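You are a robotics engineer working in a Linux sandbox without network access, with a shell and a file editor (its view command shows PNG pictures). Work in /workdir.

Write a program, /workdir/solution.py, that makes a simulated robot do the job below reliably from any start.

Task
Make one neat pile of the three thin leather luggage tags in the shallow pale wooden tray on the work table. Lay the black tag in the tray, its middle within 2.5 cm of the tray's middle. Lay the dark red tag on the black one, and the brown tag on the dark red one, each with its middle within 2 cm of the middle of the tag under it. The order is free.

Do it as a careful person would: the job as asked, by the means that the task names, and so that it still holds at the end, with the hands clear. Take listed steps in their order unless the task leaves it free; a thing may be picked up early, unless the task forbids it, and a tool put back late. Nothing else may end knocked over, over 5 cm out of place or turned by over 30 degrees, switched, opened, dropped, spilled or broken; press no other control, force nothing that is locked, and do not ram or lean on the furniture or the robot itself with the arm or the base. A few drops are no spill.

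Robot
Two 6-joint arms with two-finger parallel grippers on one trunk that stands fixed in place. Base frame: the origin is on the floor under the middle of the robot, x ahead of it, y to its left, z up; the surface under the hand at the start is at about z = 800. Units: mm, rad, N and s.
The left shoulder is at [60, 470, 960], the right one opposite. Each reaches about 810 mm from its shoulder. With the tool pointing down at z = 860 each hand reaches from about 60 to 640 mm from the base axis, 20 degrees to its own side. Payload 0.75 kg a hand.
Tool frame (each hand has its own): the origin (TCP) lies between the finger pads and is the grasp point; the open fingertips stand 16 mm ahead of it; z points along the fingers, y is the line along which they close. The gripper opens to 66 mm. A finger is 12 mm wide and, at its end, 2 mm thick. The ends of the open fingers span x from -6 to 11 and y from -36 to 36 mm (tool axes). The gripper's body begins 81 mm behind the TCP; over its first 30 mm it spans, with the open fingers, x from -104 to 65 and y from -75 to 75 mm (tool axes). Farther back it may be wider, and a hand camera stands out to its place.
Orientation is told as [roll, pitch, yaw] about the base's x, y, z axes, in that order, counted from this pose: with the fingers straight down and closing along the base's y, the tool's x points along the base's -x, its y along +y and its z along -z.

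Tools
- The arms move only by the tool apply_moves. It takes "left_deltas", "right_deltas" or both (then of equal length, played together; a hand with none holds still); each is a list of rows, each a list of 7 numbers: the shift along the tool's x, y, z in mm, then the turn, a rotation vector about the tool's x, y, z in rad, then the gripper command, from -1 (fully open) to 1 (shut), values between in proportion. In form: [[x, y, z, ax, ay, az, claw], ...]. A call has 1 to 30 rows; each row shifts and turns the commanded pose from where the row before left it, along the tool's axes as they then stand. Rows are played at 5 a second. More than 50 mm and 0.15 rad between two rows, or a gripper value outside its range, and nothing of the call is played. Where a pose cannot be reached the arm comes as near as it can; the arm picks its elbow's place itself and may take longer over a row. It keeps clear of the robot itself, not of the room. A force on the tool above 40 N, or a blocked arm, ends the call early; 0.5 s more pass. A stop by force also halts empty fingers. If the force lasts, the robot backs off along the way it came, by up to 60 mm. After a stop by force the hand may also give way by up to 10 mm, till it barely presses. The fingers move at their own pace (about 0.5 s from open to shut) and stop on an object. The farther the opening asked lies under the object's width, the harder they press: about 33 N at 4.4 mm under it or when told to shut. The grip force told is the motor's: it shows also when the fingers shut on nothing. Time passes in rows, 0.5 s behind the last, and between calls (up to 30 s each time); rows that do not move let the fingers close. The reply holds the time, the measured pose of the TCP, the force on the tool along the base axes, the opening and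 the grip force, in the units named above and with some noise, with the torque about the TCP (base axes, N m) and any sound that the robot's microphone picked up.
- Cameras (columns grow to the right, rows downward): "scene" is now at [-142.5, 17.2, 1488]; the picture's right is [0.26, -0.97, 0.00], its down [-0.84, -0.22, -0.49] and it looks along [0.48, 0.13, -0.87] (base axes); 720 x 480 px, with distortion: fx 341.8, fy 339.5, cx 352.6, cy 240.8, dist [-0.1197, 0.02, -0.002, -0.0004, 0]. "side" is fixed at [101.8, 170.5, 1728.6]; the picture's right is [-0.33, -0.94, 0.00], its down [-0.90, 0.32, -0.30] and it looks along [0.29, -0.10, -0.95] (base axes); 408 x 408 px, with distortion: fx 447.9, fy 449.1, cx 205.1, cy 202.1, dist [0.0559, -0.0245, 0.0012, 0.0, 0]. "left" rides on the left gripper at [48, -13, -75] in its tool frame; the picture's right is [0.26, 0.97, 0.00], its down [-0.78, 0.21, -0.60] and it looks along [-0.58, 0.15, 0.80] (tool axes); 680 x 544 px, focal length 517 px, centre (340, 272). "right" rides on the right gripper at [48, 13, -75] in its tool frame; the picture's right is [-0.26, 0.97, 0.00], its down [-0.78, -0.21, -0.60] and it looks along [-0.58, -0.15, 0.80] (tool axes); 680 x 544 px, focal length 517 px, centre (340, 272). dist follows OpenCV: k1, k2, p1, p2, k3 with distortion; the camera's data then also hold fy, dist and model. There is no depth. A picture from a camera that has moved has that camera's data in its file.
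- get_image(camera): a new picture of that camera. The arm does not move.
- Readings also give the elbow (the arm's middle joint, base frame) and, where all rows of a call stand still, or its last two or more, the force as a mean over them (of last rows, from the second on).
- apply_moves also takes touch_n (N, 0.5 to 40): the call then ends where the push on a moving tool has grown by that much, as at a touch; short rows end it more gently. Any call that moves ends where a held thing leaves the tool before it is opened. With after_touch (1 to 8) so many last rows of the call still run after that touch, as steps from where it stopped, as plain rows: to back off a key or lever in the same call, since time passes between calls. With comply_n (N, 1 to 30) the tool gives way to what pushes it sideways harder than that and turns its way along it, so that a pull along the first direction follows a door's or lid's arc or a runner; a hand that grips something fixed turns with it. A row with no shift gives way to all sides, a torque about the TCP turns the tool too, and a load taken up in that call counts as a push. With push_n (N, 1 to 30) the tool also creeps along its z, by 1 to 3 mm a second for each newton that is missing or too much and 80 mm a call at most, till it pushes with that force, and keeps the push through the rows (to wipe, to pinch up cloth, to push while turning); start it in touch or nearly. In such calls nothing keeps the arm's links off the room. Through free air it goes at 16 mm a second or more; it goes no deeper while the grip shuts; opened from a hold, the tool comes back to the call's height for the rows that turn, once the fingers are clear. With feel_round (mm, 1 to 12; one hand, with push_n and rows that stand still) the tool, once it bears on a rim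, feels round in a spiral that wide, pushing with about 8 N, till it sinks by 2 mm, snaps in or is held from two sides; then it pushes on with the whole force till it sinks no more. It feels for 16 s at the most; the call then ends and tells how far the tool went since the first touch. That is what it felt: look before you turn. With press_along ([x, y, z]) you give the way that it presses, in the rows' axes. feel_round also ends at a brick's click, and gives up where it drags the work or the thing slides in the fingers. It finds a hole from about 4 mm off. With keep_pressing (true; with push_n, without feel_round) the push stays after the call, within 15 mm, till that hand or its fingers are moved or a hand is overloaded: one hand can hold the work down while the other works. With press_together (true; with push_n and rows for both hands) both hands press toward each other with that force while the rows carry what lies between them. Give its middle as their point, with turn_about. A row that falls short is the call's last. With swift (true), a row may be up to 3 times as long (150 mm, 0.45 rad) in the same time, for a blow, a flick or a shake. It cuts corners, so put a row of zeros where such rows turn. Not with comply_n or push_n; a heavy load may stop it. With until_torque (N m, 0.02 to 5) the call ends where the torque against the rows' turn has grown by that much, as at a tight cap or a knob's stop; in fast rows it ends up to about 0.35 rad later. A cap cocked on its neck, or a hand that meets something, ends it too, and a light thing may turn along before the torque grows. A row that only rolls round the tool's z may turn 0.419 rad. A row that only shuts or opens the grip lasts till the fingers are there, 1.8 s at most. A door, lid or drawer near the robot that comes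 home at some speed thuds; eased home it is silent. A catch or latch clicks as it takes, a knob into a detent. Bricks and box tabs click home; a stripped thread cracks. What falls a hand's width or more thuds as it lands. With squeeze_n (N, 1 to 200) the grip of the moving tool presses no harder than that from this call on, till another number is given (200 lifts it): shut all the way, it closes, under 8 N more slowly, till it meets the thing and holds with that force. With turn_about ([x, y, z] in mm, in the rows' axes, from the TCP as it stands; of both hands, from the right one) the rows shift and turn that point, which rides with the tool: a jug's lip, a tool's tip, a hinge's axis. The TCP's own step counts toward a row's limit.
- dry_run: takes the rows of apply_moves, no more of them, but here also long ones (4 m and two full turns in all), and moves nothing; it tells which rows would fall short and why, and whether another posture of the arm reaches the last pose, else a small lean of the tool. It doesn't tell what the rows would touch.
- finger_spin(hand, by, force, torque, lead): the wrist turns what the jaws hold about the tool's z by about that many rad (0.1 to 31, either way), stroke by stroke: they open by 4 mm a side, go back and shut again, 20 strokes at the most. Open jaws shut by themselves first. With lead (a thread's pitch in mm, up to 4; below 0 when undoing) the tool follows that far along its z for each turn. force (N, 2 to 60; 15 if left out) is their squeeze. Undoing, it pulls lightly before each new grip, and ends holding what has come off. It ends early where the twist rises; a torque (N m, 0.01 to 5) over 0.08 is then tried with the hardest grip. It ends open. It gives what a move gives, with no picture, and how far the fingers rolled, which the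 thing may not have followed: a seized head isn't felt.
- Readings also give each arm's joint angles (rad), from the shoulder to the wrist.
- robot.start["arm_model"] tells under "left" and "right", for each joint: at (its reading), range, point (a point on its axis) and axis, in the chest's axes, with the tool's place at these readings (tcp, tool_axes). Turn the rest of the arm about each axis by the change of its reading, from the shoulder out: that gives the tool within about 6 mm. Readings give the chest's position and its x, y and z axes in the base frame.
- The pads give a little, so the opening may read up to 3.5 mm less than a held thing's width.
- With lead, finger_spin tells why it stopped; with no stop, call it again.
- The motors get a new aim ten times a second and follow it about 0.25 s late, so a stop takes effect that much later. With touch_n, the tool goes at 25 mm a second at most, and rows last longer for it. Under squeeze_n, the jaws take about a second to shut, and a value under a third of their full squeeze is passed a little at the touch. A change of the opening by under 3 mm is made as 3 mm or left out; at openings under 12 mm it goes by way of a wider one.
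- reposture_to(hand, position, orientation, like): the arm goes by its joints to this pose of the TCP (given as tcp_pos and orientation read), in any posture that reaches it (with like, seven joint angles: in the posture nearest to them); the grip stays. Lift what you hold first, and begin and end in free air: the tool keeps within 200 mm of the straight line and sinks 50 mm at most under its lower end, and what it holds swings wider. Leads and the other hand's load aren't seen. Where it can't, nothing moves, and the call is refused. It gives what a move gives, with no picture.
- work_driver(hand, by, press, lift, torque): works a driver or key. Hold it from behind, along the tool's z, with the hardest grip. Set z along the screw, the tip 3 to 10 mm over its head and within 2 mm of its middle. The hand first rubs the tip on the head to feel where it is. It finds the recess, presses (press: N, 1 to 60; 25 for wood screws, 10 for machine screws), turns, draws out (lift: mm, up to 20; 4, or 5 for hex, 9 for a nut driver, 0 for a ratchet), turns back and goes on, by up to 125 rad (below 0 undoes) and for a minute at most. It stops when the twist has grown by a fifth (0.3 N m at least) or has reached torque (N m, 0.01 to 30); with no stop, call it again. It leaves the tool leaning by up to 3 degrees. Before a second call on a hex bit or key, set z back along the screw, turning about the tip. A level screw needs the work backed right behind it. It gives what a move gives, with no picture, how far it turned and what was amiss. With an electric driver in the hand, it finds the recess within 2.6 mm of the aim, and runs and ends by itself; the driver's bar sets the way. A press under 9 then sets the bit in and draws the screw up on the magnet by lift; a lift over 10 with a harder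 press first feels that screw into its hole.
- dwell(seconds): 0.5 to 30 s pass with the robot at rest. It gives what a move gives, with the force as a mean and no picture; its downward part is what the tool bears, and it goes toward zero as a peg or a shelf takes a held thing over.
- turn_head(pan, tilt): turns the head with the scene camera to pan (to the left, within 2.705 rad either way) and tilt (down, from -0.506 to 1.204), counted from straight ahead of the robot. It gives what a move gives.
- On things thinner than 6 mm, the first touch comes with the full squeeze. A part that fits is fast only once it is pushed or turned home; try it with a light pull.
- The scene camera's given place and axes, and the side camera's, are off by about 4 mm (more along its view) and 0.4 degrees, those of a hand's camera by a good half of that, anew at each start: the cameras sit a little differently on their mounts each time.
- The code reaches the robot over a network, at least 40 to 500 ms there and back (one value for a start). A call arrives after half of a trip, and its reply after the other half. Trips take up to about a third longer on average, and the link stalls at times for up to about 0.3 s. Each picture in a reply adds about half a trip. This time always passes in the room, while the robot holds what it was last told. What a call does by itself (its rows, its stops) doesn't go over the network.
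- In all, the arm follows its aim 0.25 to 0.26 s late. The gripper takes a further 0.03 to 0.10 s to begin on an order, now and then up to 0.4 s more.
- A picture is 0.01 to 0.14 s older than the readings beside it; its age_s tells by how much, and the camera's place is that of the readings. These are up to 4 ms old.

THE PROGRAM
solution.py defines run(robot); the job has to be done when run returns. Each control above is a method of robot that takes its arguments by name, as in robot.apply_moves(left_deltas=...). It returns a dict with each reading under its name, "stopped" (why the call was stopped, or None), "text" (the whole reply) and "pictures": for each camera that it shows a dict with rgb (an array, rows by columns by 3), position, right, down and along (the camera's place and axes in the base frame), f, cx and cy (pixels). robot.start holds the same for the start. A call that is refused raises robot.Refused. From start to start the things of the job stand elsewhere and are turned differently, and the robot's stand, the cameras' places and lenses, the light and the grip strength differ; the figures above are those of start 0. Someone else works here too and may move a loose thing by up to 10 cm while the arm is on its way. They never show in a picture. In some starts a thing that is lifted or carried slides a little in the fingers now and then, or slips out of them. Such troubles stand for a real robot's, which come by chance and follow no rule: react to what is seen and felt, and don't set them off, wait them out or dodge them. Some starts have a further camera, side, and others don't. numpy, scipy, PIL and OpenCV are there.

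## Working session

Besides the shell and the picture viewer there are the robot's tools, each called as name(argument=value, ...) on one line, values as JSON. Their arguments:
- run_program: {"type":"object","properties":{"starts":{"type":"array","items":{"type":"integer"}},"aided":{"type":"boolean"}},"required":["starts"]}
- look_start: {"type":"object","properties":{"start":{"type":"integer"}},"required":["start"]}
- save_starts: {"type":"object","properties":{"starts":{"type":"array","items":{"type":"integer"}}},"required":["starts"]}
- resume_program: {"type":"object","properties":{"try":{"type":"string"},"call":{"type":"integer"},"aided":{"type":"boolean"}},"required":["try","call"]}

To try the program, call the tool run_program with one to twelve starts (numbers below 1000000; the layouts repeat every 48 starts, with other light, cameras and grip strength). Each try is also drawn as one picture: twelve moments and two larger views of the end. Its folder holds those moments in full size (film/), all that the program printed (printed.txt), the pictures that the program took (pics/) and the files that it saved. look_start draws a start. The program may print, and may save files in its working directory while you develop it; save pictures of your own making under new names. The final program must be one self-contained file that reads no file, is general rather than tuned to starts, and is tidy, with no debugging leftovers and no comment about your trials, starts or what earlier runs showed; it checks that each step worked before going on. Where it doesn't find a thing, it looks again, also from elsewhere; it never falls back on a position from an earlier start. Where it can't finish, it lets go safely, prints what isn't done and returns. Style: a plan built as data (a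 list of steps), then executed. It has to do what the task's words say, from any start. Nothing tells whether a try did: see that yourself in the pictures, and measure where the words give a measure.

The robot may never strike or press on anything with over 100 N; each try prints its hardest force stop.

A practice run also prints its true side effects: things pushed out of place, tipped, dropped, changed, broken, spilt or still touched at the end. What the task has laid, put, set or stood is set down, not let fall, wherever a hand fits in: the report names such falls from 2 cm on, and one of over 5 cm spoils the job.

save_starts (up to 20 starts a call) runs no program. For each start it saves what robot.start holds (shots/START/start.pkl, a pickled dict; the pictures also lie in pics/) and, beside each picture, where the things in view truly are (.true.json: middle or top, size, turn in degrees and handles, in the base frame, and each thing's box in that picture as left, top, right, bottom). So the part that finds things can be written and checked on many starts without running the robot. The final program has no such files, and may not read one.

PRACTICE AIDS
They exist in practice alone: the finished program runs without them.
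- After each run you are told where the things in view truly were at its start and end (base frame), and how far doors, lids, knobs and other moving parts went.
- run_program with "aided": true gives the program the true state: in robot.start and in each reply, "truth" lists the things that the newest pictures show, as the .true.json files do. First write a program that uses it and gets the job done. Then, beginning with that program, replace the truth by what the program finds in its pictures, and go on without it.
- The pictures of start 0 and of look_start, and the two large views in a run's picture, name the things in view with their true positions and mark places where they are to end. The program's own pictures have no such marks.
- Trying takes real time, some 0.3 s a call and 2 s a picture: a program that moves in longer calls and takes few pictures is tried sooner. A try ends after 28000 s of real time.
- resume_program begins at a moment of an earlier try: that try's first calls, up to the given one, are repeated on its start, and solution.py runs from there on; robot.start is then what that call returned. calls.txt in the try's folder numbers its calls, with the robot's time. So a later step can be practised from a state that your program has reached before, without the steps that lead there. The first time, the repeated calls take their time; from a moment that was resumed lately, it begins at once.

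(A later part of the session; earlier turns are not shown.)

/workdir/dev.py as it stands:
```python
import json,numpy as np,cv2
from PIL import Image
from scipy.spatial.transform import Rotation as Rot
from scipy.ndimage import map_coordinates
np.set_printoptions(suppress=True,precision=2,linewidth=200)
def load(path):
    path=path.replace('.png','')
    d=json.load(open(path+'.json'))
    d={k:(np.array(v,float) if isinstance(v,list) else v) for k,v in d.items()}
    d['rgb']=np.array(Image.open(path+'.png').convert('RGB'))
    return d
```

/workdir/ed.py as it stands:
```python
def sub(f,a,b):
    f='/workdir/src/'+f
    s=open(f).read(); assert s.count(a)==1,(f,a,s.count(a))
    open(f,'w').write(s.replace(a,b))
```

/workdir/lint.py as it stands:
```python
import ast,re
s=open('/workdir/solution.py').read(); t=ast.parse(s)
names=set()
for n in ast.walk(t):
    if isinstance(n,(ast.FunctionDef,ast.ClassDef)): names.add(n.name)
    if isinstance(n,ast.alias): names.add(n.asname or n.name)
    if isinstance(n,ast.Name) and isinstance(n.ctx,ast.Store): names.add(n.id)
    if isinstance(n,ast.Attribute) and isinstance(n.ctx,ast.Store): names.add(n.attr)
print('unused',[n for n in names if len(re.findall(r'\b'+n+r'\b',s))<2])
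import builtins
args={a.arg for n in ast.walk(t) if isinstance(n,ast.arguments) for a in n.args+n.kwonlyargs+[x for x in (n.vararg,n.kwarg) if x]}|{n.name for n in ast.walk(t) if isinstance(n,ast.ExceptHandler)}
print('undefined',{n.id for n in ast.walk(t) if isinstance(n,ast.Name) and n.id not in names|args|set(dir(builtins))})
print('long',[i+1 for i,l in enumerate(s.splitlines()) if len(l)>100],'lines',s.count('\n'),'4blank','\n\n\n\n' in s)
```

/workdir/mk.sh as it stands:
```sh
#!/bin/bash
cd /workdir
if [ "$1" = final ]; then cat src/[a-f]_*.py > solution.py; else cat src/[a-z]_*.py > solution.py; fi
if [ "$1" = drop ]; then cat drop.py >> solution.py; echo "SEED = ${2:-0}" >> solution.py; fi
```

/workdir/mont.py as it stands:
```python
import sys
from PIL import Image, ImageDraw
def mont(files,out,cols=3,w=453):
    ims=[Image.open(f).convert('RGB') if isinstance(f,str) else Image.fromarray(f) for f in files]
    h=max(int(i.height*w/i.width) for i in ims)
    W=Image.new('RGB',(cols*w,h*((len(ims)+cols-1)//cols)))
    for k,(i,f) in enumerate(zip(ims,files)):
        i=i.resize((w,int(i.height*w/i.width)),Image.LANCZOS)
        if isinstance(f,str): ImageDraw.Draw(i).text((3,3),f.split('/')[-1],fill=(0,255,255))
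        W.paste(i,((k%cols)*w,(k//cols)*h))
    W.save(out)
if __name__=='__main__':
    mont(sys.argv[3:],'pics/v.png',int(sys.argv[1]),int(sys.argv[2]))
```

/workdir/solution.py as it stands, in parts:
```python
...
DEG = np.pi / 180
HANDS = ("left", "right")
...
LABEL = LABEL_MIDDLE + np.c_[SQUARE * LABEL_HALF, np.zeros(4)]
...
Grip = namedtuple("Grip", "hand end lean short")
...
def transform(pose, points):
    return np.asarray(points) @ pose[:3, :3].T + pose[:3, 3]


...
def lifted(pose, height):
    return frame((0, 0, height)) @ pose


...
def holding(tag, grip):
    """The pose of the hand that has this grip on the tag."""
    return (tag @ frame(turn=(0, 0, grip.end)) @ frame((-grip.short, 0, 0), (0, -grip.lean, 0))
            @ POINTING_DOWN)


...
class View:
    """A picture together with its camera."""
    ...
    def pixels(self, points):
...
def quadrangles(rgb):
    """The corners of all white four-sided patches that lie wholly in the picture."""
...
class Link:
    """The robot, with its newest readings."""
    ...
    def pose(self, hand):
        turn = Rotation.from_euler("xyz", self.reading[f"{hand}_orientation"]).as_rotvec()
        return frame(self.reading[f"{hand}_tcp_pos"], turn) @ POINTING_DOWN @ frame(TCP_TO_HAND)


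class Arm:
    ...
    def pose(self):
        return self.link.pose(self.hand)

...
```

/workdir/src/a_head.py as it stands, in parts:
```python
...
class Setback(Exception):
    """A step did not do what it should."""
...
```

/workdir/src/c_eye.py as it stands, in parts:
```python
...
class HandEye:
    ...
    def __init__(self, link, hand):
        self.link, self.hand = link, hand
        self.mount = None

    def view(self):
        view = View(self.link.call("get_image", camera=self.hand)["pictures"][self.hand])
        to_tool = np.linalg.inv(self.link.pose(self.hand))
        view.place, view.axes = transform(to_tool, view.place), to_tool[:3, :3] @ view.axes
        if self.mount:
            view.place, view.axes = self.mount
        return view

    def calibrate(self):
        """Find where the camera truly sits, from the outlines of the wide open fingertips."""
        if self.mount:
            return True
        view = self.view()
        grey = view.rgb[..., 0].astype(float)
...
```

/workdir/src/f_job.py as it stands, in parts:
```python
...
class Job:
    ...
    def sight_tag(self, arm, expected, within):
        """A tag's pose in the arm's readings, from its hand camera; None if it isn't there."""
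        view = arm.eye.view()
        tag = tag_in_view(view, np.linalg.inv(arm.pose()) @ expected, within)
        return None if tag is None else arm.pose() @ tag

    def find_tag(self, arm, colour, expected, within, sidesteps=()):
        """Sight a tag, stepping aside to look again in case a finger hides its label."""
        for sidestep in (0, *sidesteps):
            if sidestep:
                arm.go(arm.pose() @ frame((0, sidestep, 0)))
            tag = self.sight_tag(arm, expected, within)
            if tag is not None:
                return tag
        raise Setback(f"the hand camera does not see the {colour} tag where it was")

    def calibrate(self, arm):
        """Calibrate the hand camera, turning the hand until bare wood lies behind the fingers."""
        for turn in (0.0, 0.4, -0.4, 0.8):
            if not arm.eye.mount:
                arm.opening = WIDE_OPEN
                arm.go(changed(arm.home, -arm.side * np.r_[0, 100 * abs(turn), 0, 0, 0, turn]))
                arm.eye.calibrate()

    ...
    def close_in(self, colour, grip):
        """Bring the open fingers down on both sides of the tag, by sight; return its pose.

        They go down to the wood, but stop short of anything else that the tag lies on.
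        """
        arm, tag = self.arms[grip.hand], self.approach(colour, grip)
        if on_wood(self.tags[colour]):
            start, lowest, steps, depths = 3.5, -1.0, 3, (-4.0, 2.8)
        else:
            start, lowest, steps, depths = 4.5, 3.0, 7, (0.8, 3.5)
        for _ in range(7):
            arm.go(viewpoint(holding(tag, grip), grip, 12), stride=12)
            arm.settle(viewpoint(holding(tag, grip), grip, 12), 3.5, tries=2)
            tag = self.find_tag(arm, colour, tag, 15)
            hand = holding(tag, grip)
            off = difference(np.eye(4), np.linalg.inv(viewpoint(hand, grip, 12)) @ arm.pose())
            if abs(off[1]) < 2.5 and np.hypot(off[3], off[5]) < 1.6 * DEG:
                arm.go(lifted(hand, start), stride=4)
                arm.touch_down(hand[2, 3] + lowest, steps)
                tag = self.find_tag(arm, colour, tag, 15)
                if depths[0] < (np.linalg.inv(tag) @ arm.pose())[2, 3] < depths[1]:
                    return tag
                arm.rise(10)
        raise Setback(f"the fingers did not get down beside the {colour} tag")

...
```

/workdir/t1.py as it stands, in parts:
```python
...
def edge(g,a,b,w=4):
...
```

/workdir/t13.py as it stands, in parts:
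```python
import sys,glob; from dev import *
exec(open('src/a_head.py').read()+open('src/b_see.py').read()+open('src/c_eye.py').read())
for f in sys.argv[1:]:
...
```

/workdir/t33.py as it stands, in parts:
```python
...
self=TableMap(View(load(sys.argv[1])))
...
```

run_program(starts=[160,102,114,63,154,150,99,96])

```text
start 160: the program ran to its end; ended at 213 s after 177 calls; force stops 0; side effects: none; picture: runs/015_start160/film.png
truly, at the start (base frame, mm): leather luggage tag middle [270.0, -43.0, 802.0], turned -180.0 degrees; leather tag tray middle [572.0, -24.0, 806.0], turned 154.0 degrees; leather luggage tag middle [294.0, -192.0, 802.0], turned -180.0 degrees; leather luggage tag middle [416.0, 211.0, 802.0], turned -180.0 degrees; work table right drawer middle [422.0, -75.0, 694.0], slid to 0.0 (shut 0.0, open 323.0); wool ball middle [580.0, -337.0, 839.0], turned -150.0 degrees; battery tester test button middle [645.0, 139.0, 830.0], slid to -0.0 (shut 0.0, open 3.0)
truly, at the end (base frame, mm): leather luggage tag middle [571.0, -25.0, 807.0], turned 126.0 degrees; leather tag tray middle [572.0, -24.0, 806.0], turned 154.0 degrees; leather luggage tag middle [571.0, -28.0, 811.0], turned 126.0 degrees; leather luggage tag middle [572.0, -26.0, 816.0], turned 126.0 degrees; wool ball middle [580.0, -337.0, 839.0], turned -150.0 degrees; rechargeable battery middle [600.0, 400.0, 817.0], turned -96.0 degrees; work table middle drawer middle [422.0, 500.0, 694.0], slid to 0.0 (shut 0.0, open 323.0); rechargeable battery middle [600.0, 320.0, 817.0], turned -92.0 degrees; rechargeable battery middle [600.0, 493.0, 817.0], turned -88.0 degrees; battery tray middle [630.0, 360.0, 808.0], turned -90.0 degrees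; spare battery dish middle [630.0, 493.0, 808.0], turned -90.0 degrees; thimble middle [610.0, 565.0, 815.0], turned -90.0 degrees; rechargeable battery middle [660.0, 493.0, 817.0], turned -84.0 degrees; jewellery tray middle [610.0, 630.0, 806.0], turned -90.0 degrees; wool winder crank middle [745.0, -423.0, 874.0], turned to 0.0 degrees (shut 0.0, open 360.0); battery tester middle [660.0, 170.0, 822.0], turned -84.0 degrees
truly, parts that move: work table right drawer slides from 0 (shut) to 323 (open) mm: 0 at the start, 0 to 0 on the way, 0 at the end; battery tester test button slides from 0 (shut) to 3 (open) mm: -0 at the start, -0 to -0 on the way, -0 at the end; work table middle drawer slides from 0 (shut) to 323 (open) mm: 0 at the start, 0 to 0 on the way, 0 at the end; battery tester bay contact spring slides from 0 (shut) to 3 (open) mm: -0 at the start, -0 to -0 on the way, -0 at the end; wool winder crank turns from 0 (shut) to 360 (open) degrees: 0 at the start, 0 to 0 on the way, 0 at the end; eyelet press lever turns from 0 (shut) to 55 (open) degrees: -0 at the start, -0 to -0 on the way, -0 at the end
Setback: the hand camera does not see the brown tag where it was.
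The three tags are piled in the tray.

start 102: the program ran to its end; ended at 228 s after 167 calls; force stops 0; side effects: none; picture: runs/015_start102/film.png
truly, at the start (base frame, mm): leather luggage tag middle [370.0, -80.0, 802.0], turned 180.0 degrees; leather tag tray middle [568.0, -21.0, 806.0], turned -43.0 degrees; leather luggage tag middle [365.0, -204.0, 802.0], turned 180.0 degrees; leather luggage tag middle [364.0, 147.0, 802.0], turned 180.0 degrees; wool ball middle [617.0, -350.0, 839.0], turned -150.0 degrees; work table right drawer middle [522.0, -125.0, 694.0], slid to 0.0 (shut 0.0, open 323.0); rechargeable battery middle [700.0, 270.0, 817.0], turned -92.0 degrees; battery tester test button middle [745.0, 88.0, 830.0], slid to -0.0 (shut 0.0, open 3.0)
truly, at the end (base frame, mm): leather luggage tag middle [567.0, -22.0, 807.0], turned 126.0 degrees; leather tag tray middle [568.0, -21.0, 806.0], turned -43.0 degrees; leather luggage tag middle [567.0, -16.0, 811.0], turned 126.0 degrees; leather luggage tag middle [564.0, -19.0, 816.0], turned 126.0 degrees; wool ball middle [617.0, -350.0, 839.0], turned -150.0 degrees; work table middle drawer middle [522.0, 450.0, 694.0], slid to 0.0 (shut 0.0, open 323.0); rechargeable battery middle [700.0, 443.0, 817.0], turned -88.0 degrees; rechargeable battery middle [700.0, 350.0, 817.0], turned -96.0 degrees; rechargeable battery middle [700.0, 270.0, 817.0], turned -92.0 degrees; thimble middle [710.0, 515.0, 815.0], turned -90.0 degrees; spare battery dish middle [730.0, 443.0, 808.0], turned -90.0 degrees; battery tray middle [730.0, 310.0, 808.0], turned -90.0 degrees; work table right drawer middle [522.0, -125.0, 694.0], slid to 0.0 (shut 0.0, open 323.0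); flower brooch middle [710.0, 575.0, 809.0], turned -90.0 degrees
truly, parts that move: work table right drawer slides from 0 (shut) to 323 (open) mm: 0 at the start, 0 to 0 on the way, 0 at the end; battery tester test button slides from 0 (shut) to 3 (open) mm: -0 at the start, -0 to -0 on the way, -0 at the end; work table middle drawer slides from 0 (shut) to 323 (open) mm: 0 at the start, 0 to 0 on the way, 0 at the end; battery tester bay contact spring slides from 0 (shut) to 3 (open) mm: -0 at the start, -0 to -0 on the way, -0 at the end; eyelet press lever turns from 0 (shut) to 55 (open) degrees: -0 at the start, -0 to -0 on the way, -0 at the end
Setback: the black tag does not lie as it should.
The three tags are piled in the tray.

start 114: the program ran to its end; ended at 151 s after 122 calls; force stops 0; side effects: none; picture: runs/015_start114/film.png
truly, at the start (base frame, mm): leather luggage tag middle [422.0, -107.0, 802.0], turned 180.0 degrees; leather tag tray middle [577.0, -58.0, 806.0], turned 90.0 degrees; leather luggage tag middle [337.0, -323.0, 802.0], turned 180.0 degrees; leather luggage tag middle [413.0, -6.0, 802.0], turned 180.0 degrees; wool ball middle [680.0, -438.0, 839.0], turned -150.0 degrees; work table right drawer middle [522.0, -125.0, 694.0], slid to 0.0 (shut 0.0, open 323.0); battery tester test button middle [745.0, 88.0, 830.0], slid to -0.0 (shut 0.0, open 3.0)
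truly, at the end (base frame, mm): leather luggage tag middle [569.0, -60.0, 807.0], turned 140.0 degrees; leather tag tray middle [578.0, -59.0, 806.0], turned 90.0 degrees; leather luggage tag middle [568.0, -59.0, 811.0], turned 140.0 degrees; leather luggage tag middle [570.0, -58.0, 816.0], turned 140.0 degrees; work table middle drawer middle [522.0, 450.0, 694.0], slid to 0.0 (shut 0.0, open 323.0); wool ball middle [680.0, -438.0, 839.0], turned -150.0 degrees; rechargeable battery middle [700.0, 443.0, 817.0], turned -88.0 degrees; rechargeable battery middle [700.0, 350.0, 817.0], turned -96.0 degrees; rechargeable battery middle [700.0, 270.0, 817.0], turned -92.0 degrees; thimble middle [710.0, 515.0, 815.0], turned -90.0 degrees; spare battery dish middle [730.0, 443.0, 808.0], turned -90.0 degrees; battery tray middle [730.0, 310.0, 808.0], turned -90.0 degrees; flower brooch middle [710.0, 575.0, 809.0], turned -90.0 degrees; work table right drawer middle [522.0, -125.0, 694.0], slid to 0.0 (shut 0.0, open 323.0)
truly, parts that move: work table right drawer slides from 0 (shut) to 323 (open) mm: 0 at the start, 0 to 0 on the way, 0 at the end; battery tester test button slides from 0 (shut) to 3 (open) mm: -0 at the start, -0 to -0 on the way, -0 at the end; work table middle drawer slides from 0 (shut) to 323 (open) mm: 0 at the start, 0 to 0 on the way, 0 at the end; battery tester bay contact spring slides from 0 (shut) to 3 (open) mm: -0 at the start, -0 to -0 on the way, -0 at the end; eyelet press lever turns from 0 (shut) to 55 (open) degrees: -0 at the start, -0 to -0 on the way, -0 at the end
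The three tags are piled in the tray.

start 63: the program ran to its end; ended at 270 s after 180 calls; force stops 0; side effects: none; picture: runs/015_start63/film.png
truly, at the start (base frame, mm): leather luggage tag middle [301.0, 77.0, 802.0], turned 180.0 degrees; leather tag tray middle [616.0, -63.0, 806.0], turned -164.0 degrees; leather luggage tag middle [312.0, -37.0, 802.0], turned 180.0 degrees; leather luggage tag middle [497.0, 186.0, 802.0], turned 180.0 degrees; work table right drawer middle [472.0, -75.0, 694.0], slid to 0.0 (shut 0.0, open 323.0); wool ball middle [630.0, -366.0, 839.0], turned -150.0 degrees; battery tester test button middle [695.0, 138.0, 830.0], slid to -0.0 (shut 0.0, open 3.0); rechargeable battery middle [650.0, 320.0, 817.0], turned -92.0 degrees; battery tester middle [710.0, 170.0, 822.0], turned -84.0 degrees
truly, at the end (base frame, mm): leather luggage tag middle [611.0, -64.0, 807.0], turned 117.0 degrees; leather tag tray middle [616.0, -63.0, 806.0], turned -164.0 degrees; leather luggage tag middle [612.0, -65.0, 811.0], turned 118.0 degrees; leather luggage tag middle [611.0, -66.0, 816.0], turned 119.0 degrees; wool ball middle [630.0, -366.0, 839.0], turned -150.0 degrees; work table middle drawer middle [472.0, 500.0, 694.0], slid to 0.0 (shut 0.0, open 323.0); rechargeable battery middle [650.0, 400.0, 817.0], turned -96.0 degrees; rechargeable battery middle [650.0, 320.0, 817.0], turned -92.0 degrees; rechargeable battery middle [650.0, 493.0, 817.0], turned -88.0 degrees; battery tray middle [680.0, 360.0, 808.0], turned -90.0 degrees; spare battery dish middle [680.0, 493.0, 808.0], turned -90.0 degrees; thimble middle [660.0, 565.0, 815.0], turned -90.0 degrees; rechargeable battery middle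 [710.0, 493.0, 817.0], turned -84.0 degrees; flower brooch middle [660.0, 625.0, 809.0], turned -90.0 degrees; jewellery tray middle [660.0, 630.0, 806.0], turned -90.0 degrees
truly, parts that move: work table right drawer slides from 0 (shut) to 323 (open) mm: 0 at the start, 0 to 0 on the way, 0 at the end; battery tester test button slides from 0 (shut) to 3 (open) mm: -0 at the start, -0 to -0 on the way, -0 at the end; work table middle drawer slides from 0 (shut) to 323 (open) mm: 0 at the start, 0 to 0 on the way, 0 at the end; battery tester bay contact spring slides from 0 (shut) to 3 (open) mm: -0 at the start, -0 to -0 on the way, -0 at the end; eyelet press lever turns from 0 (shut) to 55 (open) degrees: -0 at the start, -0 to -0 on the way, -0 at the end; wool winder spindle turns from 0 (shut) to 360 (open) degrees: 0 at the start, 0 to 0 on the way, 0 at the end; battery charger front bay contact spring slides from 0 (shut) to 3 (open) mm: -0 at the start, -0 to -0 on the way, -0 at the end
Setback: stopped in row 3 (right hand): the held thing left the tool; the commanded pose is now the measured one.
The three tags are piled in the tray.

start 154: the program ran to its end; ended at 198 s after 136 calls; force stops 0; side effects: none; picture: runs/015_start154/film.png
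truly, at the start (base frame, mm): leather luggage tag middle [292.0, -179.0, 802.0], turned 180.0 degrees; leather tag tray middle [477.0, 40.0, 806.0], turned -88.0 degrees; leather luggage tag middle [460.0, -265.0, 802.0], turned 180.0 degrees; leather luggage tag middle [263.0, 142.0, 802.0], turned 180.0 degrees; wool ball middle [580.0, -410.0, 839.0], turned -150.0 degrees; battery tester test button middle [645.0, 88.0, 830.0], slid to -0.0 (shut 0.0, open 3.0); work table right drawer middle [422.0, -125.0, 694.0], slid to 0.0 (shut 0.0, open 323.0); battery tester middle [660.0, 120.0, 822.0], turned -84.0 degrees; wool winder crank middle [745.0, -474.0, 874.0], turned to 0.0 degrees (shut 0.0, open 360.0); battery tester bay contact spring middle [685.0, 147.0, 838.0], slid to -0.0 (shut 0.0, open 3.0); rechargeable battery middle [600.0, 270.0, 817.0], turned -92.0 degrees; wool winder spindle middle [823.0, -385.0, 885.0], turned to 0.0 degrees (shut 0.0, open 360.0)
truly, at the end (base frame, mm): leather luggage tag middle [475.0, 46.0, 807.0], turned 161.0 degrees; leather tag tray middle [477.0, 40.0, 806.0], turned -88.0 degrees; leather luggage tag middle [474.0, 47.0, 811.0], turned 161.0 degrees; leather luggage tag middle [472.0, 49.0, 816.0], turned 161.0 degrees; wool ball middle [580.0, -410.0, 839.0], turned -150.0 degrees; work table middle drawer middle [422.0, 450.0, 694.0], slid to 0.0 (shut 0.0, open 323.0); rechargeable battery middle [600.0, 350.0, 817.0], turned -96.0 degrees; rechargeable battery middle [600.0, 443.0, 817.0], turned -88.0 degrees; rechargeable battery middle [600.0, 270.0, 817.0], turned -92.0 degrees; thimble middle [610.0, 515.0, 815.0], turned -90.0 degrees; spare battery dish middle [630.0, 443.0, 808.0], turned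 -90.0 degrees; battery tray middle [630.0, 310.0, 808.0], turned -90.0 degrees; rechargeable battery middle [660.0, 443.0, 817.0], turned -84.0 degrees; flower brooch middle [610.0, 575.0, 809.0], turned -90.0 degrees; jewellery tray middle [610.0, 580.0, 806.0], turned -90.0 degrees; baby's bangle middle [610.0, 635.0, 808.0], turned -90.0 degrees
truly, parts that move: battery tester test button slides from 0 (shut) to 3 (open) mm: -0 at the start, -0 to -0 on the way, -0 at the end; work table right drawer slides from 0 (shut) to 323 (open) mm: 0 at the start, 0 to 0 on the way, 0 at the end; wool winder crank turns from 0 (shut) to 360 (open) degrees: 0 at the start, 0 to 0 on the way, 0 at the end; battery tester bay contact spring slides from 0 (shut) to 3 (open) mm: -0 at the start, -0 to -0 on the way, -0 at the end; wool winder spindle turns from 0 (shut) to 360 (open) degrees: 0 at the start, 0 to 0 on the way, 0 at the end; work table middle drawer slides from 0 (shut) to 323 (open) mm: 0 at the start, 0 to 0 on the way, 0 at the end
Setback: the hand camera does not see the black tag where it was.
The three tags are piled in the tray.

start 150: the program ran to its end; ended at 146 s after 117 calls; force stops 0; side effects: none; picture: runs/015_start150/film.png
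truly, at the start (base frame, mm): leather luggage tag middle [370.0, -80.0, 802.0], turned -180.0 degrees; leather tag tray middle [568.0, -21.0, 806.0], turned -43.0 degrees; leather luggage tag middle [365.0, -204.0, 802.0], turned -180.0 degrees; leather luggage tag middle [364.0, 147.0, 802.0], turned -180.0 degrees; wool ball middle [617.0, -350.0, 839.0], turned -150.0 degrees; work table right drawer middle [522.0, -125.0, 694.0], slid to 0.0 (shut 0.0, open 323.0); battery tester test button middle [745.0, 89.0, 830.0], slid to -0.0 (shut 0.0, open 3.0); rechargeable battery middle [700.0, 270.0, 817.0], turned -92.0 degrees
truly, at the end (base frame, mm): leather luggage tag middle [559.0, -17.0, 807.0], turned 110.0 degrees; leather tag tray middle [568.0, -21.0, 806.0], turned -43.0 degrees; leather luggage tag middle [559.0, -16.0, 811.0], turned 110.0 degrees; leather luggage tag middle [557.0, -16.0, 816.0], turned 110.0 degrees; wool ball middle [617.0, -350.0, 839.0], turned -150.0 degrees; work table middle drawer middle [522.0, 450.0, 694.0], slid to 0.0 (shut 0.0, open 323.0); rechargeable battery middle [700.0, 350.0, 817.0], turned -96.0 degrees; rechargeable battery middle [700.0, 443.0, 817.0], turned -88.0 degrees; rechargeable battery middle [700.0, 270.0, 817.0], turned -92.0 degrees; thimble middle [710.0, 515.0, 815.0], turned -90.0 degrees; spare battery dish middle [730.0, 443.0, 808.0], turned -90.0 degrees; battery tray middle [730.0, 310.0, 808.0], turned -90.0 degrees; flower brooch middle [710.0, 575.0, 809.0], turned -90.0 degrees; work table right drawer middle [522.0, -125.0, 694.0], slid to 0.0 (shut 0.0, open 323.0)
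truly, parts that move: work table right drawer slides from 0 (shut) to 323 (open) mm: 0 at the start, 0 to 0 on the way, 0 at the end; battery tester test button slides from 0 (shut) to 3 (open) mm: -0 at the start, -0 to -0 on the way, -0 at the end; work table middle drawer slides from 0 (shut) to 323 (open) mm: 0 at the start, 0 to 0 on the way, 0 at the end; battery tester bay contact spring slides from 0 (shut) to 3 (open) mm: -0 at the start, -0 to -0 on the way, -0 at the end
The three tags are piled in the tray.

start 99: the program ran to its end; ended at 230 s after 180 calls; force stops 0; side effects: none; picture: runs/015_start99/film.png
truly, at the start (base frame, mm): leather luggage tag middle [338.0, 70.0, 802.0], turned 180.0 degrees; leather tag tray middle [442.0, 70.0, 806.0], turned 90.0 degrees; leather luggage tag middle [344.0, -221.0, 802.0], turned 180.0 degrees; leather luggage tag middle [319.0, 329.0, 802.0], turned 180.0 degrees; wool ball middle [562.0, -300.0, 839.0], turned -150.0 degrees; work table right drawer middle [472.0, -75.0, 694.0], slid to 0.0 (shut 0.0, open 323.0); battery tester test button middle [695.0, 138.0, 830.0], slid to -0.0 (shut 0.0, open 3.0); rechargeable battery middle [650.0, 320.0, 817.0], turned -92.0 degrees
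truly, at the end (base frame, mm): leather luggage tag middle [442.0, 66.0, 807.0], turned 178.0 degrees; leather tag tray middle [442.0, 70.0, 806.0], turned 90.0 degrees; leather luggage tag middle [435.0, 62.0, 811.0], turned 179.0 degrees; leather luggage tag middle [436.0, 64.0, 816.0], turned 178.0 degrees; wool ball middle [562.0, -300.0, 839.0], turned -150.0 degrees; work table middle drawer middle [472.0, 500.0, 694.0], slid to 0.0 (shut 0.0, open 323.0); rechargeable battery middle [650.0, 400.0, 817.0], turned -96.0 degrees; rechargeable battery middle [650.0, 320.0, 817.0], turned -92.0 degrees; rechargeable battery middle [650.0, 493.0, 817.0], turned -88.0 degrees; battery tray middle [680.0, 360.0, 808.0], turned -90.0 degrees; spare battery dish middle [680.0, 493.0, 808.0], turned -90.0 degrees; thimble middle [660.0, 565.0, 815.0], turned -90.0 degrees; rechargeable battery middle [710.0, 493.0, 817.0], turned -84.0 degrees; jewellery tray middle [660.0, 630.0, 806.0], turned -90.0 degrees
truly, parts that move: work table right drawer slides from 0 (shut) to 323 (open) mm: 0 at the start, 0 to 0 on the way, 0 at the end; battery tester test button slides from 0 (shut) to 3 (open) mm: -0 at the start, -0 to -0 on the way, -0 at the end; work table middle drawer slides from 0 (shut) to 323 (open) mm: 0 at the start, 0 to 0 on the way, 0 at the end; battery tester bay contact spring slides from 0 (shut) to 3 (open) mm: -0 at the start, -0 to -0 on the way, -0 at the end
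Setback: the hand camera does not see the brown tag where it was.
The three tags are piled in the tray.

start 96: the program ran to its end; ended at 231 s after 159 calls; force stops 0; side effects: none; picture: runs/015_start96/film.png
truly, at the start (base frame, mm): leather luggage tag middle [289.0, 129.0, 802.0], turned 180.0 degrees; leather tag tray middle [516.0, 116.0, 806.0], turned -95.0 degrees; leather luggage tag middle [518.0, -72.0, 802.0], turned 180.0 degrees; leather luggage tag middle [455.0, 328.0, 802.0], turned 180.0 degrees; work table right drawer middle [472.0, -125.0, 694.0], slid to 0.0 (shut 0.0, open 323.0); wool ball middle [630.0, -268.0, 839.0], turned -150.0 degrees; rechargeable battery middle [650.0, 270.0, 817.0], turned -92.0 degrees; rechargeable battery middle [650.0, 350.0, 817.0], turned -96.0 degrees; battery tester test button middle [695.0, 88.0, 830.0], slid to -0.0 (shut 0.0, open 3.0); battery tray middle [680.0, 310.0, 808.0], turned -90.0 degrees; rechargeable battery middle [650.0, 443.0, 817.0], turned -88.0 degrees
truly, at the end (base frame, mm): leather luggage tag middle [518.0, 114.0, 807.0], turned -173.0 degrees; leather tag tray middle [515.0, 116.0, 806.0], turned -94.0 degrees; leather luggage tag middle [524.0, 111.0, 811.0], turned -173.0 degrees; leather luggage tag middle [523.0, 111.0, 816.0], turned -173.0 degrees; work table middle drawer middle [472.0, 450.0, 694.0], slid to 0.0 (shut 0.0, open 323.0); wool ball middle [630.0, -268.0, 839.0], turned -150.0 degrees; rechargeable battery middle [650.0, 443.0, 817.0], turned -88.0 degrees; rechargeable battery middle [650.0, 350.0, 817.0], turned -96.0 degrees; rechargeable battery middle [650.0, 270.0, 817.0], turned -92.0 degrees; thimble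 middle [660.0, 515.0, 815.0], turned -90.0 degrees; spare battery dish middle [680.0, 443.0, 808.0], turned -90.0 degrees; battery tray middle [680.0, 310.0, 808.0], turned -90.0 degrees; flower brooch middle [660.0, 575.0, 809.0], turned -90.0 degrees; rechargeable battery middle [710.0, 443.0, 817.0], turned -84.0 degrees; jewellery tray middle [660.0, 580.0, 806.0], turned -90.0 degrees; work table right drawer middle [472.0, -125.0, 694.0], slid to 0.0 (shut 0.0, open 323.0)
truly, parts that move: work table right drawer slides from 0 (shut) to 323 (open) mm: 0 at the start, 0 to 0 on the way, 0 at the end; battery tester test button slides from 0 (shut) to 3 (open) mm: -0 at the start, -0 to -0 on the way, -0 at the end; work table middle drawer slides from 0 (shut) to 323 (open) mm: 0 at the start, 0 to 0 on the way, 0 at the end; camping lantern switch slides from 0 (shut) to 24 (open) mm: 0 at the start, 0 to 0 on the way, 0 at the end; battery tester bay contact spring slides from 0 (shut) to 3 (open) mm: -0 at the start, -0 to -0 on the way, -0 at the end
The three tags are piled in the tray.
```

```bash
cd /workdir && cp solution.py /tmp/dev_ok.py; for r in 160 154 99 63; do echo == $r; ./lg 015_start$r | grep -E "survey|SETBACK" | grep -B1 -A1 SETBACK | cut -c1-230; done; echo == 102; ./lg 015_start102 | grep -B22 -A22 SETBACK | cut -c1-200
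```

```text
== 160
[78] survey tray [584.2 -27.4 800. ] ypr[154.5 0. 0. ] bla?[589.6 -25.3 804. ] ypr[-145.5 0. 0. ] | dar[589.3 -29.7 809. ] ypr[-144. 0. 0.] | bro[429.4 210. 800. ] ypr[-88.5 -0. 0. ] 2
[94] SETBACK the hand camera does not see the brown tag where it was
[97] survey tray [584.2 -27.4 800. ] ypr[155. 0. 0.] bla?[589.7 -25.3 804. ] ypr[-145.5 0. 0. ] | dar[589.4 -29.7 809. ] ypr[-144. 0. 0.] | bro[429.4 210. 800. ] ypr[-88.5 -0. 0. ] 2
== 154
[4] survey tray [472.1 42.2 800. ] ypr[92. 0. 0.] bla[ 285. -175.5 800. ] ypr[-90. -0. 0.] | dar[ 452.5 -261.5 800. ] ypr[-90. -0. 0.] | bro[257. 145.5 800. ] ypr[-90. -0. 0.] 0
[16] SETBACK the hand camera does not see the black tag where it was
[19] survey tray [472.1 42.2 800. ] ypr[92. 0. 0.] bla[ 293. -265. 800.] ypr[-90. -0. 0.] | dar[ 452.5 -261.5 800. ] ypr[-90. -0. 0.] | bro[257. 145.5 800. ] ypr[-90. -0. 0.] 0
== 99
[129] survey tray [442. 66. 800.] ypr[90. 0. 0.] bla?[443.3 64.6 804. ] ypr[-91. 0. 0.] | dar[440.6 59.7 809. ] ypr[-90. 0. 0.] | bro[317.1 325.8 800. ] ypr[-91.5 -0. 0. ] 2
[137] SETBACK the hand camera does not see the brown tag where it was
[140] survey tray [442. 66. 800.] ypr[90. 0. 0.] bla?[443. 64.6 804. ] ypr[-91. 0. 0.] | dar[440.3 59.7 809. ] ypr[-90. 0. 0.] | bro[382.5 346.2 800. ] ypr[-90. -0. 0.] 2
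== 63
[121] survey tray [617.7 -58.7 800. ] ypr[16. 0. 0.] bla?[613.7 -62. 804. ] ypr[-153. 0. 0.] | dar[615.4 -61.8 809. ] ypr[-154.5 0. 0. ] | bro[443. 58. 800.] ypr[-90. -0. 0.] 2
[135] SETBACK stopped in row 3 (right hand): the held thing left the tool; the commanded pose is now the measured one
[141] survey tray [617.7 -58.7 800. ] ypr[16. 0. 0.] bla?[613.8 -62.3 804. ] ypr[-151.5 0. 0. ] | dar[615.5 -62.1 809. ] ypr[-153. 0. 0.] | bro[441.8 57.1 800. ] ypr[-88.5 -0. 0. ] 2
== 102
[8] sight [360.5 -76.9 793.8] ypr[-87.7 -1.1 -1.5] hand in tag [122.3 4.5 72.7] ypr[179.6 -32.5 -1.1]
[8] offset right [-11.8 5.6 -6.2] [-1.1 1.5 0.8]
[10] sight [364.6 -76.6 796.3] ypr[-87.6 -1.1 -1.5] hand in tag [45. -2.9 23.6] ypr[179.9 -32.1 -0.3]
[12] sight [366.1 -77.1 797. ] ypr[-87.7 -1.2 -1.4] hand in tag [22.2 0.4 11.9] ypr[179.8 -32.1 0.1]
[17] touched True [366.4 -86. 798.8] lowest 796.2
[18] sight [366.8 -76.8 797.6] ypr[-87.6 -1.1 -1.4] hand in tag [ 9.2 -0.9 1. ] ypr[179.7 -32. -0.1]
[19] open_to 0 gap 43.0 17.8 [365.7 -85.3 799.3]
[19] shut gap 43.0 [365.7 -85.3 799.3]
[19] offset right [-5.5 5.7 -2.4] [-1.2 1.4 0.9]
[22] hold [ 9.4 -0.4 1.3] ypr[179.6 -38.3 0. ]
[22] STEP lay on pile black right end3 lean32 short9 [568.1 -23.8 804. ] ypr[-152. 0. 0.]
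[22] hand_for [568.1 -23.8 804. ] ypr[-152. 0. 0.] -> [554.1 -22.3 803.1]
[26] likeness 0.99
[26] hand_for [568.1 -23.8 804. ] ypr[-152. 0. 0.] -> [554.1 -22.3 803.1]
[27] hold [ 9.6 -0.4 1.8] ypr[179.8 -42.6 -0. ]
[27] hand_for [568.1 -23.8 804. ] ypr[-152. 0. 0.] -> [554. -22.4 803.7]
[39] touched True [554.6 -19.3 802.7] lowest 783.7
[40] open_to 50.0 gap 50.0 0.0 [554.3 -19.8 802.6]
[44] sight [564.8 -16.2 798.6] ypr[-150.8 -1.3 2. ] hand in tag [47.1 -0.6 33.6] ypr[178.2 -42.6 2.1]
[44] STEP check pile black 
[46] survey tray [568.1 -23.8 800. ] ypr[137.5 0. 0. ] dar[ 367.5 -208.5 800. ] ypr[-90. -0. 0.] | bro[365.5 147. 800. ] ypr[-90. -0. 0.] | bla[562.4 -15.4 804. ] ypr[-150. -0. 0.] 0
[46] offset right [-0.7 -2.3 -5.4] [-2.4 0.2 -0.8]
[46] SETBACK the black tag does not lie as it should
[47] survey tray [568.1 -23.8 800. ] ypr[137.5 0. 0. ] dar[ 367.5 -208.5 800. ] ypr[-90. -0. 0.] | bro[365.5 147. 800. ] ypr[-90. -0. 0.] | bla[562.4 -15.4 804. ] ypr[-150. -0. 0.] 0
[47] PLAN lay on pile black right end3 lean37 short9 [568.1 -23.8 804. ] ypr[-142.5 0. 0. ]; lay on pile dark red right end3 lean32 short9 [568.1 -23.8 804. ] ypr[-142.5 0. 0. ]; lay on pile
[47] STEP pick black right end3 lean37 short9 
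[49] sight [566.3 -17.8 797. ] ypr[-150.6 -1.1 1.9] hand in tag [139.2 1. 70.5] ypr[-179.5 -35.9 -1.3]
[51] sight [563.5 -15.9 798.8] ypr[-150.6 -1.5 1.9] hand in tag [47. 2.7 20.7] ypr[179.7 -37. 0.1]
[53] sight [563.1 -15.2 799.3] ypr[-150.6 -1.6 1.8] hand in tag [28.6 3.3 9.8] ypr[-179.7 -37.1 -0.2]
[55] sight [563.3 -15.8 799.4] ypr[-150.7 -1.6 1.9] hand in tag [26.2 -0.2 12. ] ypr[179.9 -37.1 0.3]
[61] touched True [556.1 -19.2 801.3] lowest 798.6
[62] sight [563.1 -14.9 800.1] ypr[-150.7 -1.6 1.9] hand in tag [8.3 0.4 0.9] ypr[-179.7 -37.8 -0. ]
[63] open_to 0 gap 43.0 16.6 [555.9 -21.2 801.3]
[63] shut gap 43.0 [555.9 -21.2 801.3]
[63] offset right [ 0.7 0.6 -3.9] [-2.4 0.5 -0.6]
[66] hold [ 9.2 -0.4 1. ] ypr[179.7 -36.3 -0.1]
[66] STEP lay on pile black right end3 lean37 short9 [568.1 -23.8 804. ] ypr[-142.5 0. 0. ]
[66] hand_for [568.1 -23.8 804. ] ypr[-142.5 0. 0. ] -> [561.3 -28.4 801.4]
[68] likeness 0.96
[68] hand_for [568.1 -23.8 804. ] ypr[-142.5 0. 0. ] -> [561.3 -28.4 801.4]
[69] hold [ 9. -0.4 1.5] ypr[179.8 -40.6 -0.1]
[69] hand_for [568.1 -23.8 804. ] ypr[-142.5 0. 0. ] -> [561.4 -28.2 801.9]
[80] touched True [563.7 -26.5 800.7] lowest 781.9
[81] open_to 50.0 gap 50.0 0.0 [564. -27. 800.6]
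[85] sight [572.1 -23.4 796.2] ypr[-143.2 -2. 1.5] hand in tag [52.6 -4.1 36. ] ypr[-179.7 -41.6 -0.2]
```

```bash
cd /workdir && ./lg 015_start160 | grep -B12 -A14 SETBACK | cut -c1-200; ls runs/015_start160/pics | grep png | sed -n '24,44p' | tr '\n' ' '
```

```text
[76] STEP check pile dark red 
[78] overhang -0.1 [589.3 -29.7 809. ] ypr[-144. 0. 0.]
[78] survey tray [584.2 -27.4 800. ] ypr[154.5 0. 0. ] bla?[589.6 -25.3 804. ] ypr[-145.5 0. 0. ] | dar[589.3 -29.7 809. ] ypr[-144. 0. 0.] | bro[429.4 210. 800. ] ypr[-88.5 -0. 0. ] 2
[78] offset right [-17.3 4.2 -2.5] [-1.2 -0.1 1.3]
[78] STEP pick brown left end0 lean20 short9 
[80] calibrate left True [ 34.9 -11.1 -87.8]
[82] sight [421.8 204.6 804.2] ypr[-88. -2.6 0.5] hand in tag [-82.6 10.4 73.1] ypr[ -0. -17.7 -0.6]
[82] offset left [-7.6 -5.4 4.2] [-2.6 -0.6 0.5]
[84] sight [420.3 208.7 802.7] ypr[-87.8 -2.3 0.4] hand in tag [-28.1 -0.4 27.3] ypr[ -0.1 -20. -0.4]
[86] sight [420. 209.4 802.5] ypr[-87.7 -2.2 0.3] hand in tag [-17.3 1.5 13.2] ypr[ -0.4 -20.1 0.3]
[93] touched True [420. 215.8 803.4] lowest 801.2
[94] sight None 
[94] SETBACK the hand camera does not see the brown tag where it was
[97] overhang -0.1 [589.4 -29.7 809. ] ypr[-144. 0. 0.]
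[97] survey tray [584.2 -27.4 800. ] ypr[155. 0. 0.] bla?[589.7 -25.3 804. ] ypr[-145.5 0. 0. ] | dar[589.4 -29.7 809. ] ypr[-144. 0. 0.] | bro[429.4 210. 800. ] ypr[-88.5 -0. 0. ] 2
[97] PLAN lay aside brown left end3 lean20 short9 [394. 88. 800.] ypr[-88.5 0. 0. ]; lay on pile brown right end3 lean32 short9 [589.4 -29.7 809. ] ypr[-144. 0. 0.]
[97] STEP pick brown left end3 lean20 short9 
[99] sight [410.3 207.7 792. ] ypr[-89.8 -2.5 -1.1] hand in tag [90.4 10.5 81.4] ypr[-177.2 -20.2 -1.8]
[101] sight [410.5 211. 795.3] ypr[-89. -2.6 -1. ] hand in tag [34.3 -0.2 16.5] ypr[178.8 -20.6 0.5]
[103] sight [410.7 210.9 796. ] ypr[-88.9 -2.6 -0.9] hand in tag [19.6 -1. 11. ] ypr[179.8 -20. 0.2]
[114] touched True [414.6 200.6 798.9] lowest 795.4
[115] sight [411.4 211.3 796.7] ypr[-88.8 -2.5 -0.7] hand in tag [10.9 3. 1.7] ypr[-179.7 -19.1 -0.6]
[116] open_to 0 gap 43.0 19.2 [413.6 200.8 798.7]
[116] shut gap 43.0 [413.6 200.8 798.7]
[116] offset left [-18. 1.3 -3.3] [-2.5 0.6 -0.3]
[118] hold [11. 0.3 1.7] ypr[-180. -19.1 -0.6]
[118] STEP lay aside brown left end3 lean20 short9 [394. 88. 800.] ypr[-88.5 0. 0. ]
093_scene.png 095_left.png 098_left.png 100_left.png 102_left.png 111_left.png 115_scene.png 118_left.png 120_left.png 122_left.png 135_left.png 139_left.png 143_left.png 159_left.png 162_scene.png 164_right.png 166_right.png 168_right.png 175_right.png 179_right.png 185_scene.png 
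```

```bash
cd /workdir && python mont.py 2 600 runs/015_start160/pics/102_left.png runs/015_start160/pics/111_left.png; python - <<'E'
from dev import load
from solution import *
for n in (102,111):
    d=load(f'runs/015_start160/pics/{n}_left.png'); print([q.round(1).tolist() for q in quadrangles(d['rgb'])])
E
grep -c "sight \[" runs/0*/log.txt | awk -F: '{s+=$2} END{print s}'; grep "sight None" runs/00[89]*/log.txt runs/01*/log.txt | cut -c1-60 | head -40;  grep -c UNSEEN runs/00[89]*/log.txt runs/01*/log.txt | grep -v ":0"
```

```text
[[[268.5, 9.9], [463.4, 63.9], [392.9, 203.6], [247.7, 170.4]], [[525.3, 505.1], [483.3, 506.2], [472.2, 493.9], [522.6, 493.0]]]
[]
1024
runs/008_start7/log.txt:[10]    sight None 
runs/010_start12/log.txt:[137]    sight None 
runs/010_start18/log.txt:[45]    sight None 
runs/010_start18/log.txt:[49]    sight None 
runs/010_start18/log.txt:[53]    sight None 
runs/010_start18/log.txt:[57]    sight None 
runs/010_start18/log.txt:[61]    sight None 
runs/010_start18/log.txt:[65]    sight None 
runs/010_start19/log.txt:[12]    sight None 
runs/011_start58/log.txt:[37]    sight None 
runs/011_start58/log.txt:[39]    sight None 
runs/011_start58/log.txt:[41]    sight None 
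runs/011_start62/log.txt:[107]    sight None 
runs/011_start62/log.txt:[109]    sight None 
runs/011_start62/log.txt:[111]    sight None 
runs/012_start59/log.txt:[179]    sight None 
runs/012_start59/log.txt:[181]    sight None 
runs/015_start154/log.txt:[12]    sight None 
runs/015_start154/log.txt:[14]    sight None 
runs/015_start154/log.txt:[16]    sight None 
runs/015_start160/log.txt:[94]    sight None 
runs/015_start99/log.txt:[133]    sight None 
runs/015_start99/log.txt:[135]    sight None 
runs/015_start99/log.txt:[137]    sight None 
runs/008_start7/log.txt:1
```

View /workdir/pics/v.png

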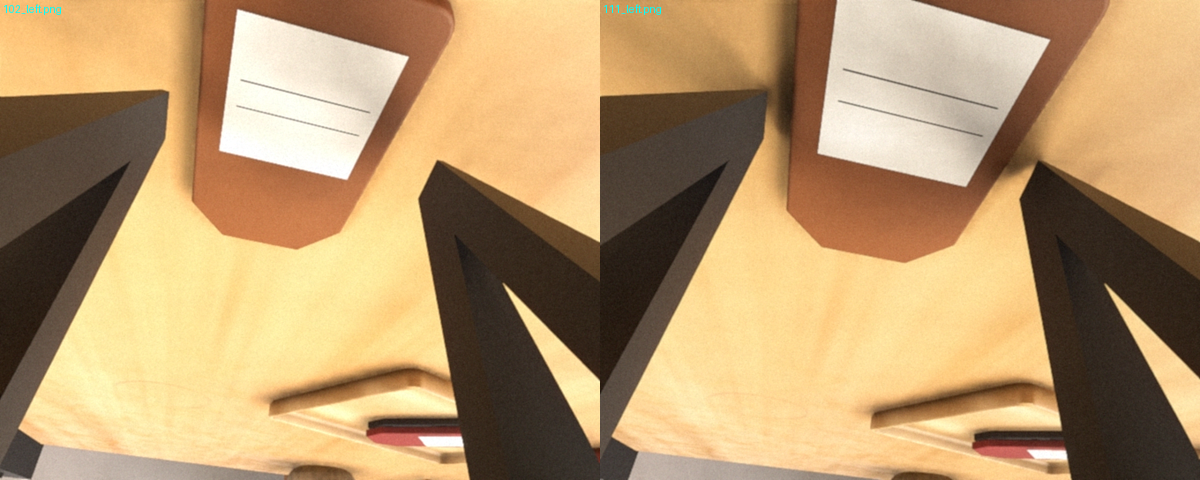

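```bash
cd /workdir && python - <<'E'
import pickle,glob,os
from solution import *
class R: pass
out=[]
for n in sorted(int(x) for x in os.listdir('shots')):
    r=R(); r.start=pickle.load(open(f'shots/{n}/start.pkl','rb')); L=Link(r)
    for h in HANDS:
        v=View(r.start['pictures'][h]); T=np.linalg.inv(L.pose(h)); v.place,v.axes=transform(T,v.place),T[:3,:3]@v.axes
        row=[]
        for short,lean in ((2,20),(9,20),(9,32),(9,46),(18,20),(18,46)):
            row.append(v.pixels(transform(np.linalg.inv(lifted(holding(np.eye(4),Grip(h,0,lean*DEG,short)),1)),LABEL))[:,1].min())
        out.append((n,h,v.place.round().tolist(),round(v.focal[0]),v.rgb.shape[:2],np.round(row).tolist()))
out.sort(key=lambda o:o[-1][1])
for o in out[:8]+out[30:31]+out[60:61]+out[-1:]+[o for o in out if o[0]==160]: print(*o)
E
grep -h calibrate runs/01[05]*/log.txt | cut -c1-60 | tr '\n' ';'
```

```text
159 left [38.0, -12.0, -92.0] 517 (544, 680) [-26.0, 24.0, 52.0, 91.0, 76.0, 118.0]
14 left [38.0, -12.0, -92.0] 517 (544, 680) [-24.0, 25.0, 53.0, 93.0, 78.0, 119.0]
151 left [38.0, -12.0, -92.0] 517 (544, 680) [-23.0, 26.0, 54.0, 94.0, 78.0, 119.0]
15 left [39.0, -13.0, -92.0] 517 (544, 680) [-21.0, 28.0, 56.0, 95.0, 80.0, 121.0]
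110 left [38.0, -13.0, -92.0] 517 (544, 680) [-21.0, 28.0, 56.0, 95.0, 80.0, 121.0]
105 left [39.0, -12.0, -91.0] 517 (544, 680) [-19.0, 29.0, 58.0, 97.0, 82.0, 123.0]
114 left [38.0, -13.0, -92.0] 517 (544, 680) [-20.0, 29.0, 57.0, 96.0, 81.0, 122.0]
148 left [39.0, -12.0, -92.0] 517 (544, 680) [-19.0, 29.0, 57.0, 97.0, 81.0, 122.0]
100 right [39.0, 13.0, -91.0] 517 (544, 680) [-14.0, 34.0, 63.0, 102.0, 86.0, 127.0]
2 right [39.0, 13.0, -91.0] 517 (544, 680) [-9.0, 39.0, 67.0, 107.0, 90.0, 131.0]
147 left [41.0, -13.0, -92.0] 517 (544, 680) [3.0, 48.0, 76.0, 115.0, 98.0, 138.0]
160 right [39.0, 13.0, -91.0] 517 (544, 680) [-13.0, 35.0, 64.0, 103.0, 87.0, 128.0]
160 left [40.0, -12.0, -92.0] 517 (544, 680) [-7.0, 40.0, 68.0, 107.0, 91.0, 131.0]
[6]    calibrate left False None;[8]    calibrate left True [ 36.2 -11.5 -92.1];[58]    calibrate right True [ 38.9   9.6 -94.7];[6]    calibrate left True [ 41.7 -12.2 -93.2];[54]    calibrate right True [ 36.9  11.1 -89.7];[6]    calibrate right True [ 43.2  12.  -93.5];[6]    calibrate right True [ 41.8  12.8 -91.7];[86]    calibrate left True [ 39.9 -10.9 -91.2];[6]    calibrate left True [ 39.4 -12.9 -93. ];[104]    calibrate right True [ 37.6  12.  -88.4];[6]    calibrate right True [ 40.7  13.6 -93.1];[6]    calibrate right False None;[8]    calibrate right True [ 42.   13.  -92.6];[6]    calibrate left True [ 42.9 -15.4 -91.3];[45]    calibrate right True [ 37.9  14.4 -89.8];[6]    calibrate right True [ 37.8  11.3 -91. ];[6]    calibrate right True [ 36.6  13.7 -88.5];[6]    calibrate right True [ 41.7  10.7 -94.6];[6]    calibrate right False None;[8]    calibrate right True [ 37.8  14.8 -91.3];[6]    calibrate right True [ 41.7  12.3 -92.1];[80]    calibrate left True [ 34.9 -11.1 -87.8];[6]    calibrate right False None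;[8]    calibrate right True [ 38.   13.8 -89.5];[82]    calibrate left True [ 39.9 -12.2 -91.9];[6]    calibrate left True [ 43.3 -14.6 -95.6];[45]    calibrate right True [ 37.3  12.7 -93.6];[6]    calibrate left True [ 40.5 -10.5 -90.7];[44]    calibrate right True [ 39.4  12.9 -89.7];
```

```bash
cd /workdir && python - <<'E'
from ed import sub
sub('c_eye.py','''        self.mount = None

''','''        self.mount = self.last_view = None

''')
sub('c_eye.py','''            view.place, view.axes = self.mount
        return view
''','''            view.place, view.axes = self.mount
        self.last_view = view
        return view

    def cuts_off(self, tag):
        """Whether a tag's label reaches the picture's upper edge."""
        return self.last_view.pixels(transform(tag, LABEL))[:, 1].min() < 8
''')
sub('f_job.py','''    def find_tag(self, arm, colour, expected, within, sidesteps=()):''','''    def find_tag(self, arm, colour, expected, within, sidesteps):''')
sub('f_job.py','''    def calibrate(self, arm):''','''    def track_tag(self, arm, colour, tag):
        """Sight a tag again from close by; the last sighting holds if its label is cut off now."""
        seen = self.sight_tag(arm, tag, 15)
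        if seen is None and not arm.eye.cuts_off(np.linalg.inv(arm.pose()) @ tag):
            raise Setback(f"the hand camera has lost sight of the {colour} tag")
        return tag if seen is None else seen

    def calibrate(self, arm):''')
s=open('src/f_job.py').read(); assert s.count('self.find_tag(arm, colour, tag, 15)')==2
open('src/f_job.py','w').write(s.replace('self.find_tag(arm, colour, tag, 15)','self.track_tag(arm, colour, tag)'))
E
./mk.sh final; python lint.py; ./mk.sh; cat drop.py | head -40
```

```text
unused ['run']
undefined set()
long [] lines 1330 4blank False


# ---- practice only: let tags fall on purpose near the tray, to exercise the recovery
_lay = Job.lay_on_pile
def _dropping(self, step):
    if not hasattr(self, '_rng'):
        self._rng = np.random.default_rng(int(abs(self.tray[0, 3] * 131 + self.tray[1, 3] * 17)) + SEED)
        self._left = {c: int(self._rng.random() < 0.75) for c in PILE}
    if not self._left[step.colour]:
        return _lay(self, step)
    self._left[step.colour] -= 1
    arm = self.arms[step.grip.hand]
    hand = self.hand_for(arm, self.pile_goal(step), step.grip)
    change = difference(hand, arm.pose())
    short = self._rng.uniform(10, 115)
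    self.carry(arm, changed(hand, change * min(1, short / np.linalg.norm(change[:2]))))
    arm.open_to(PICK_OPENING)
    raise Setback(f"PRACTICE DROP of {step.colour}, {short:.0f} mm short")
Job.lay_on_pile = _dropping
```

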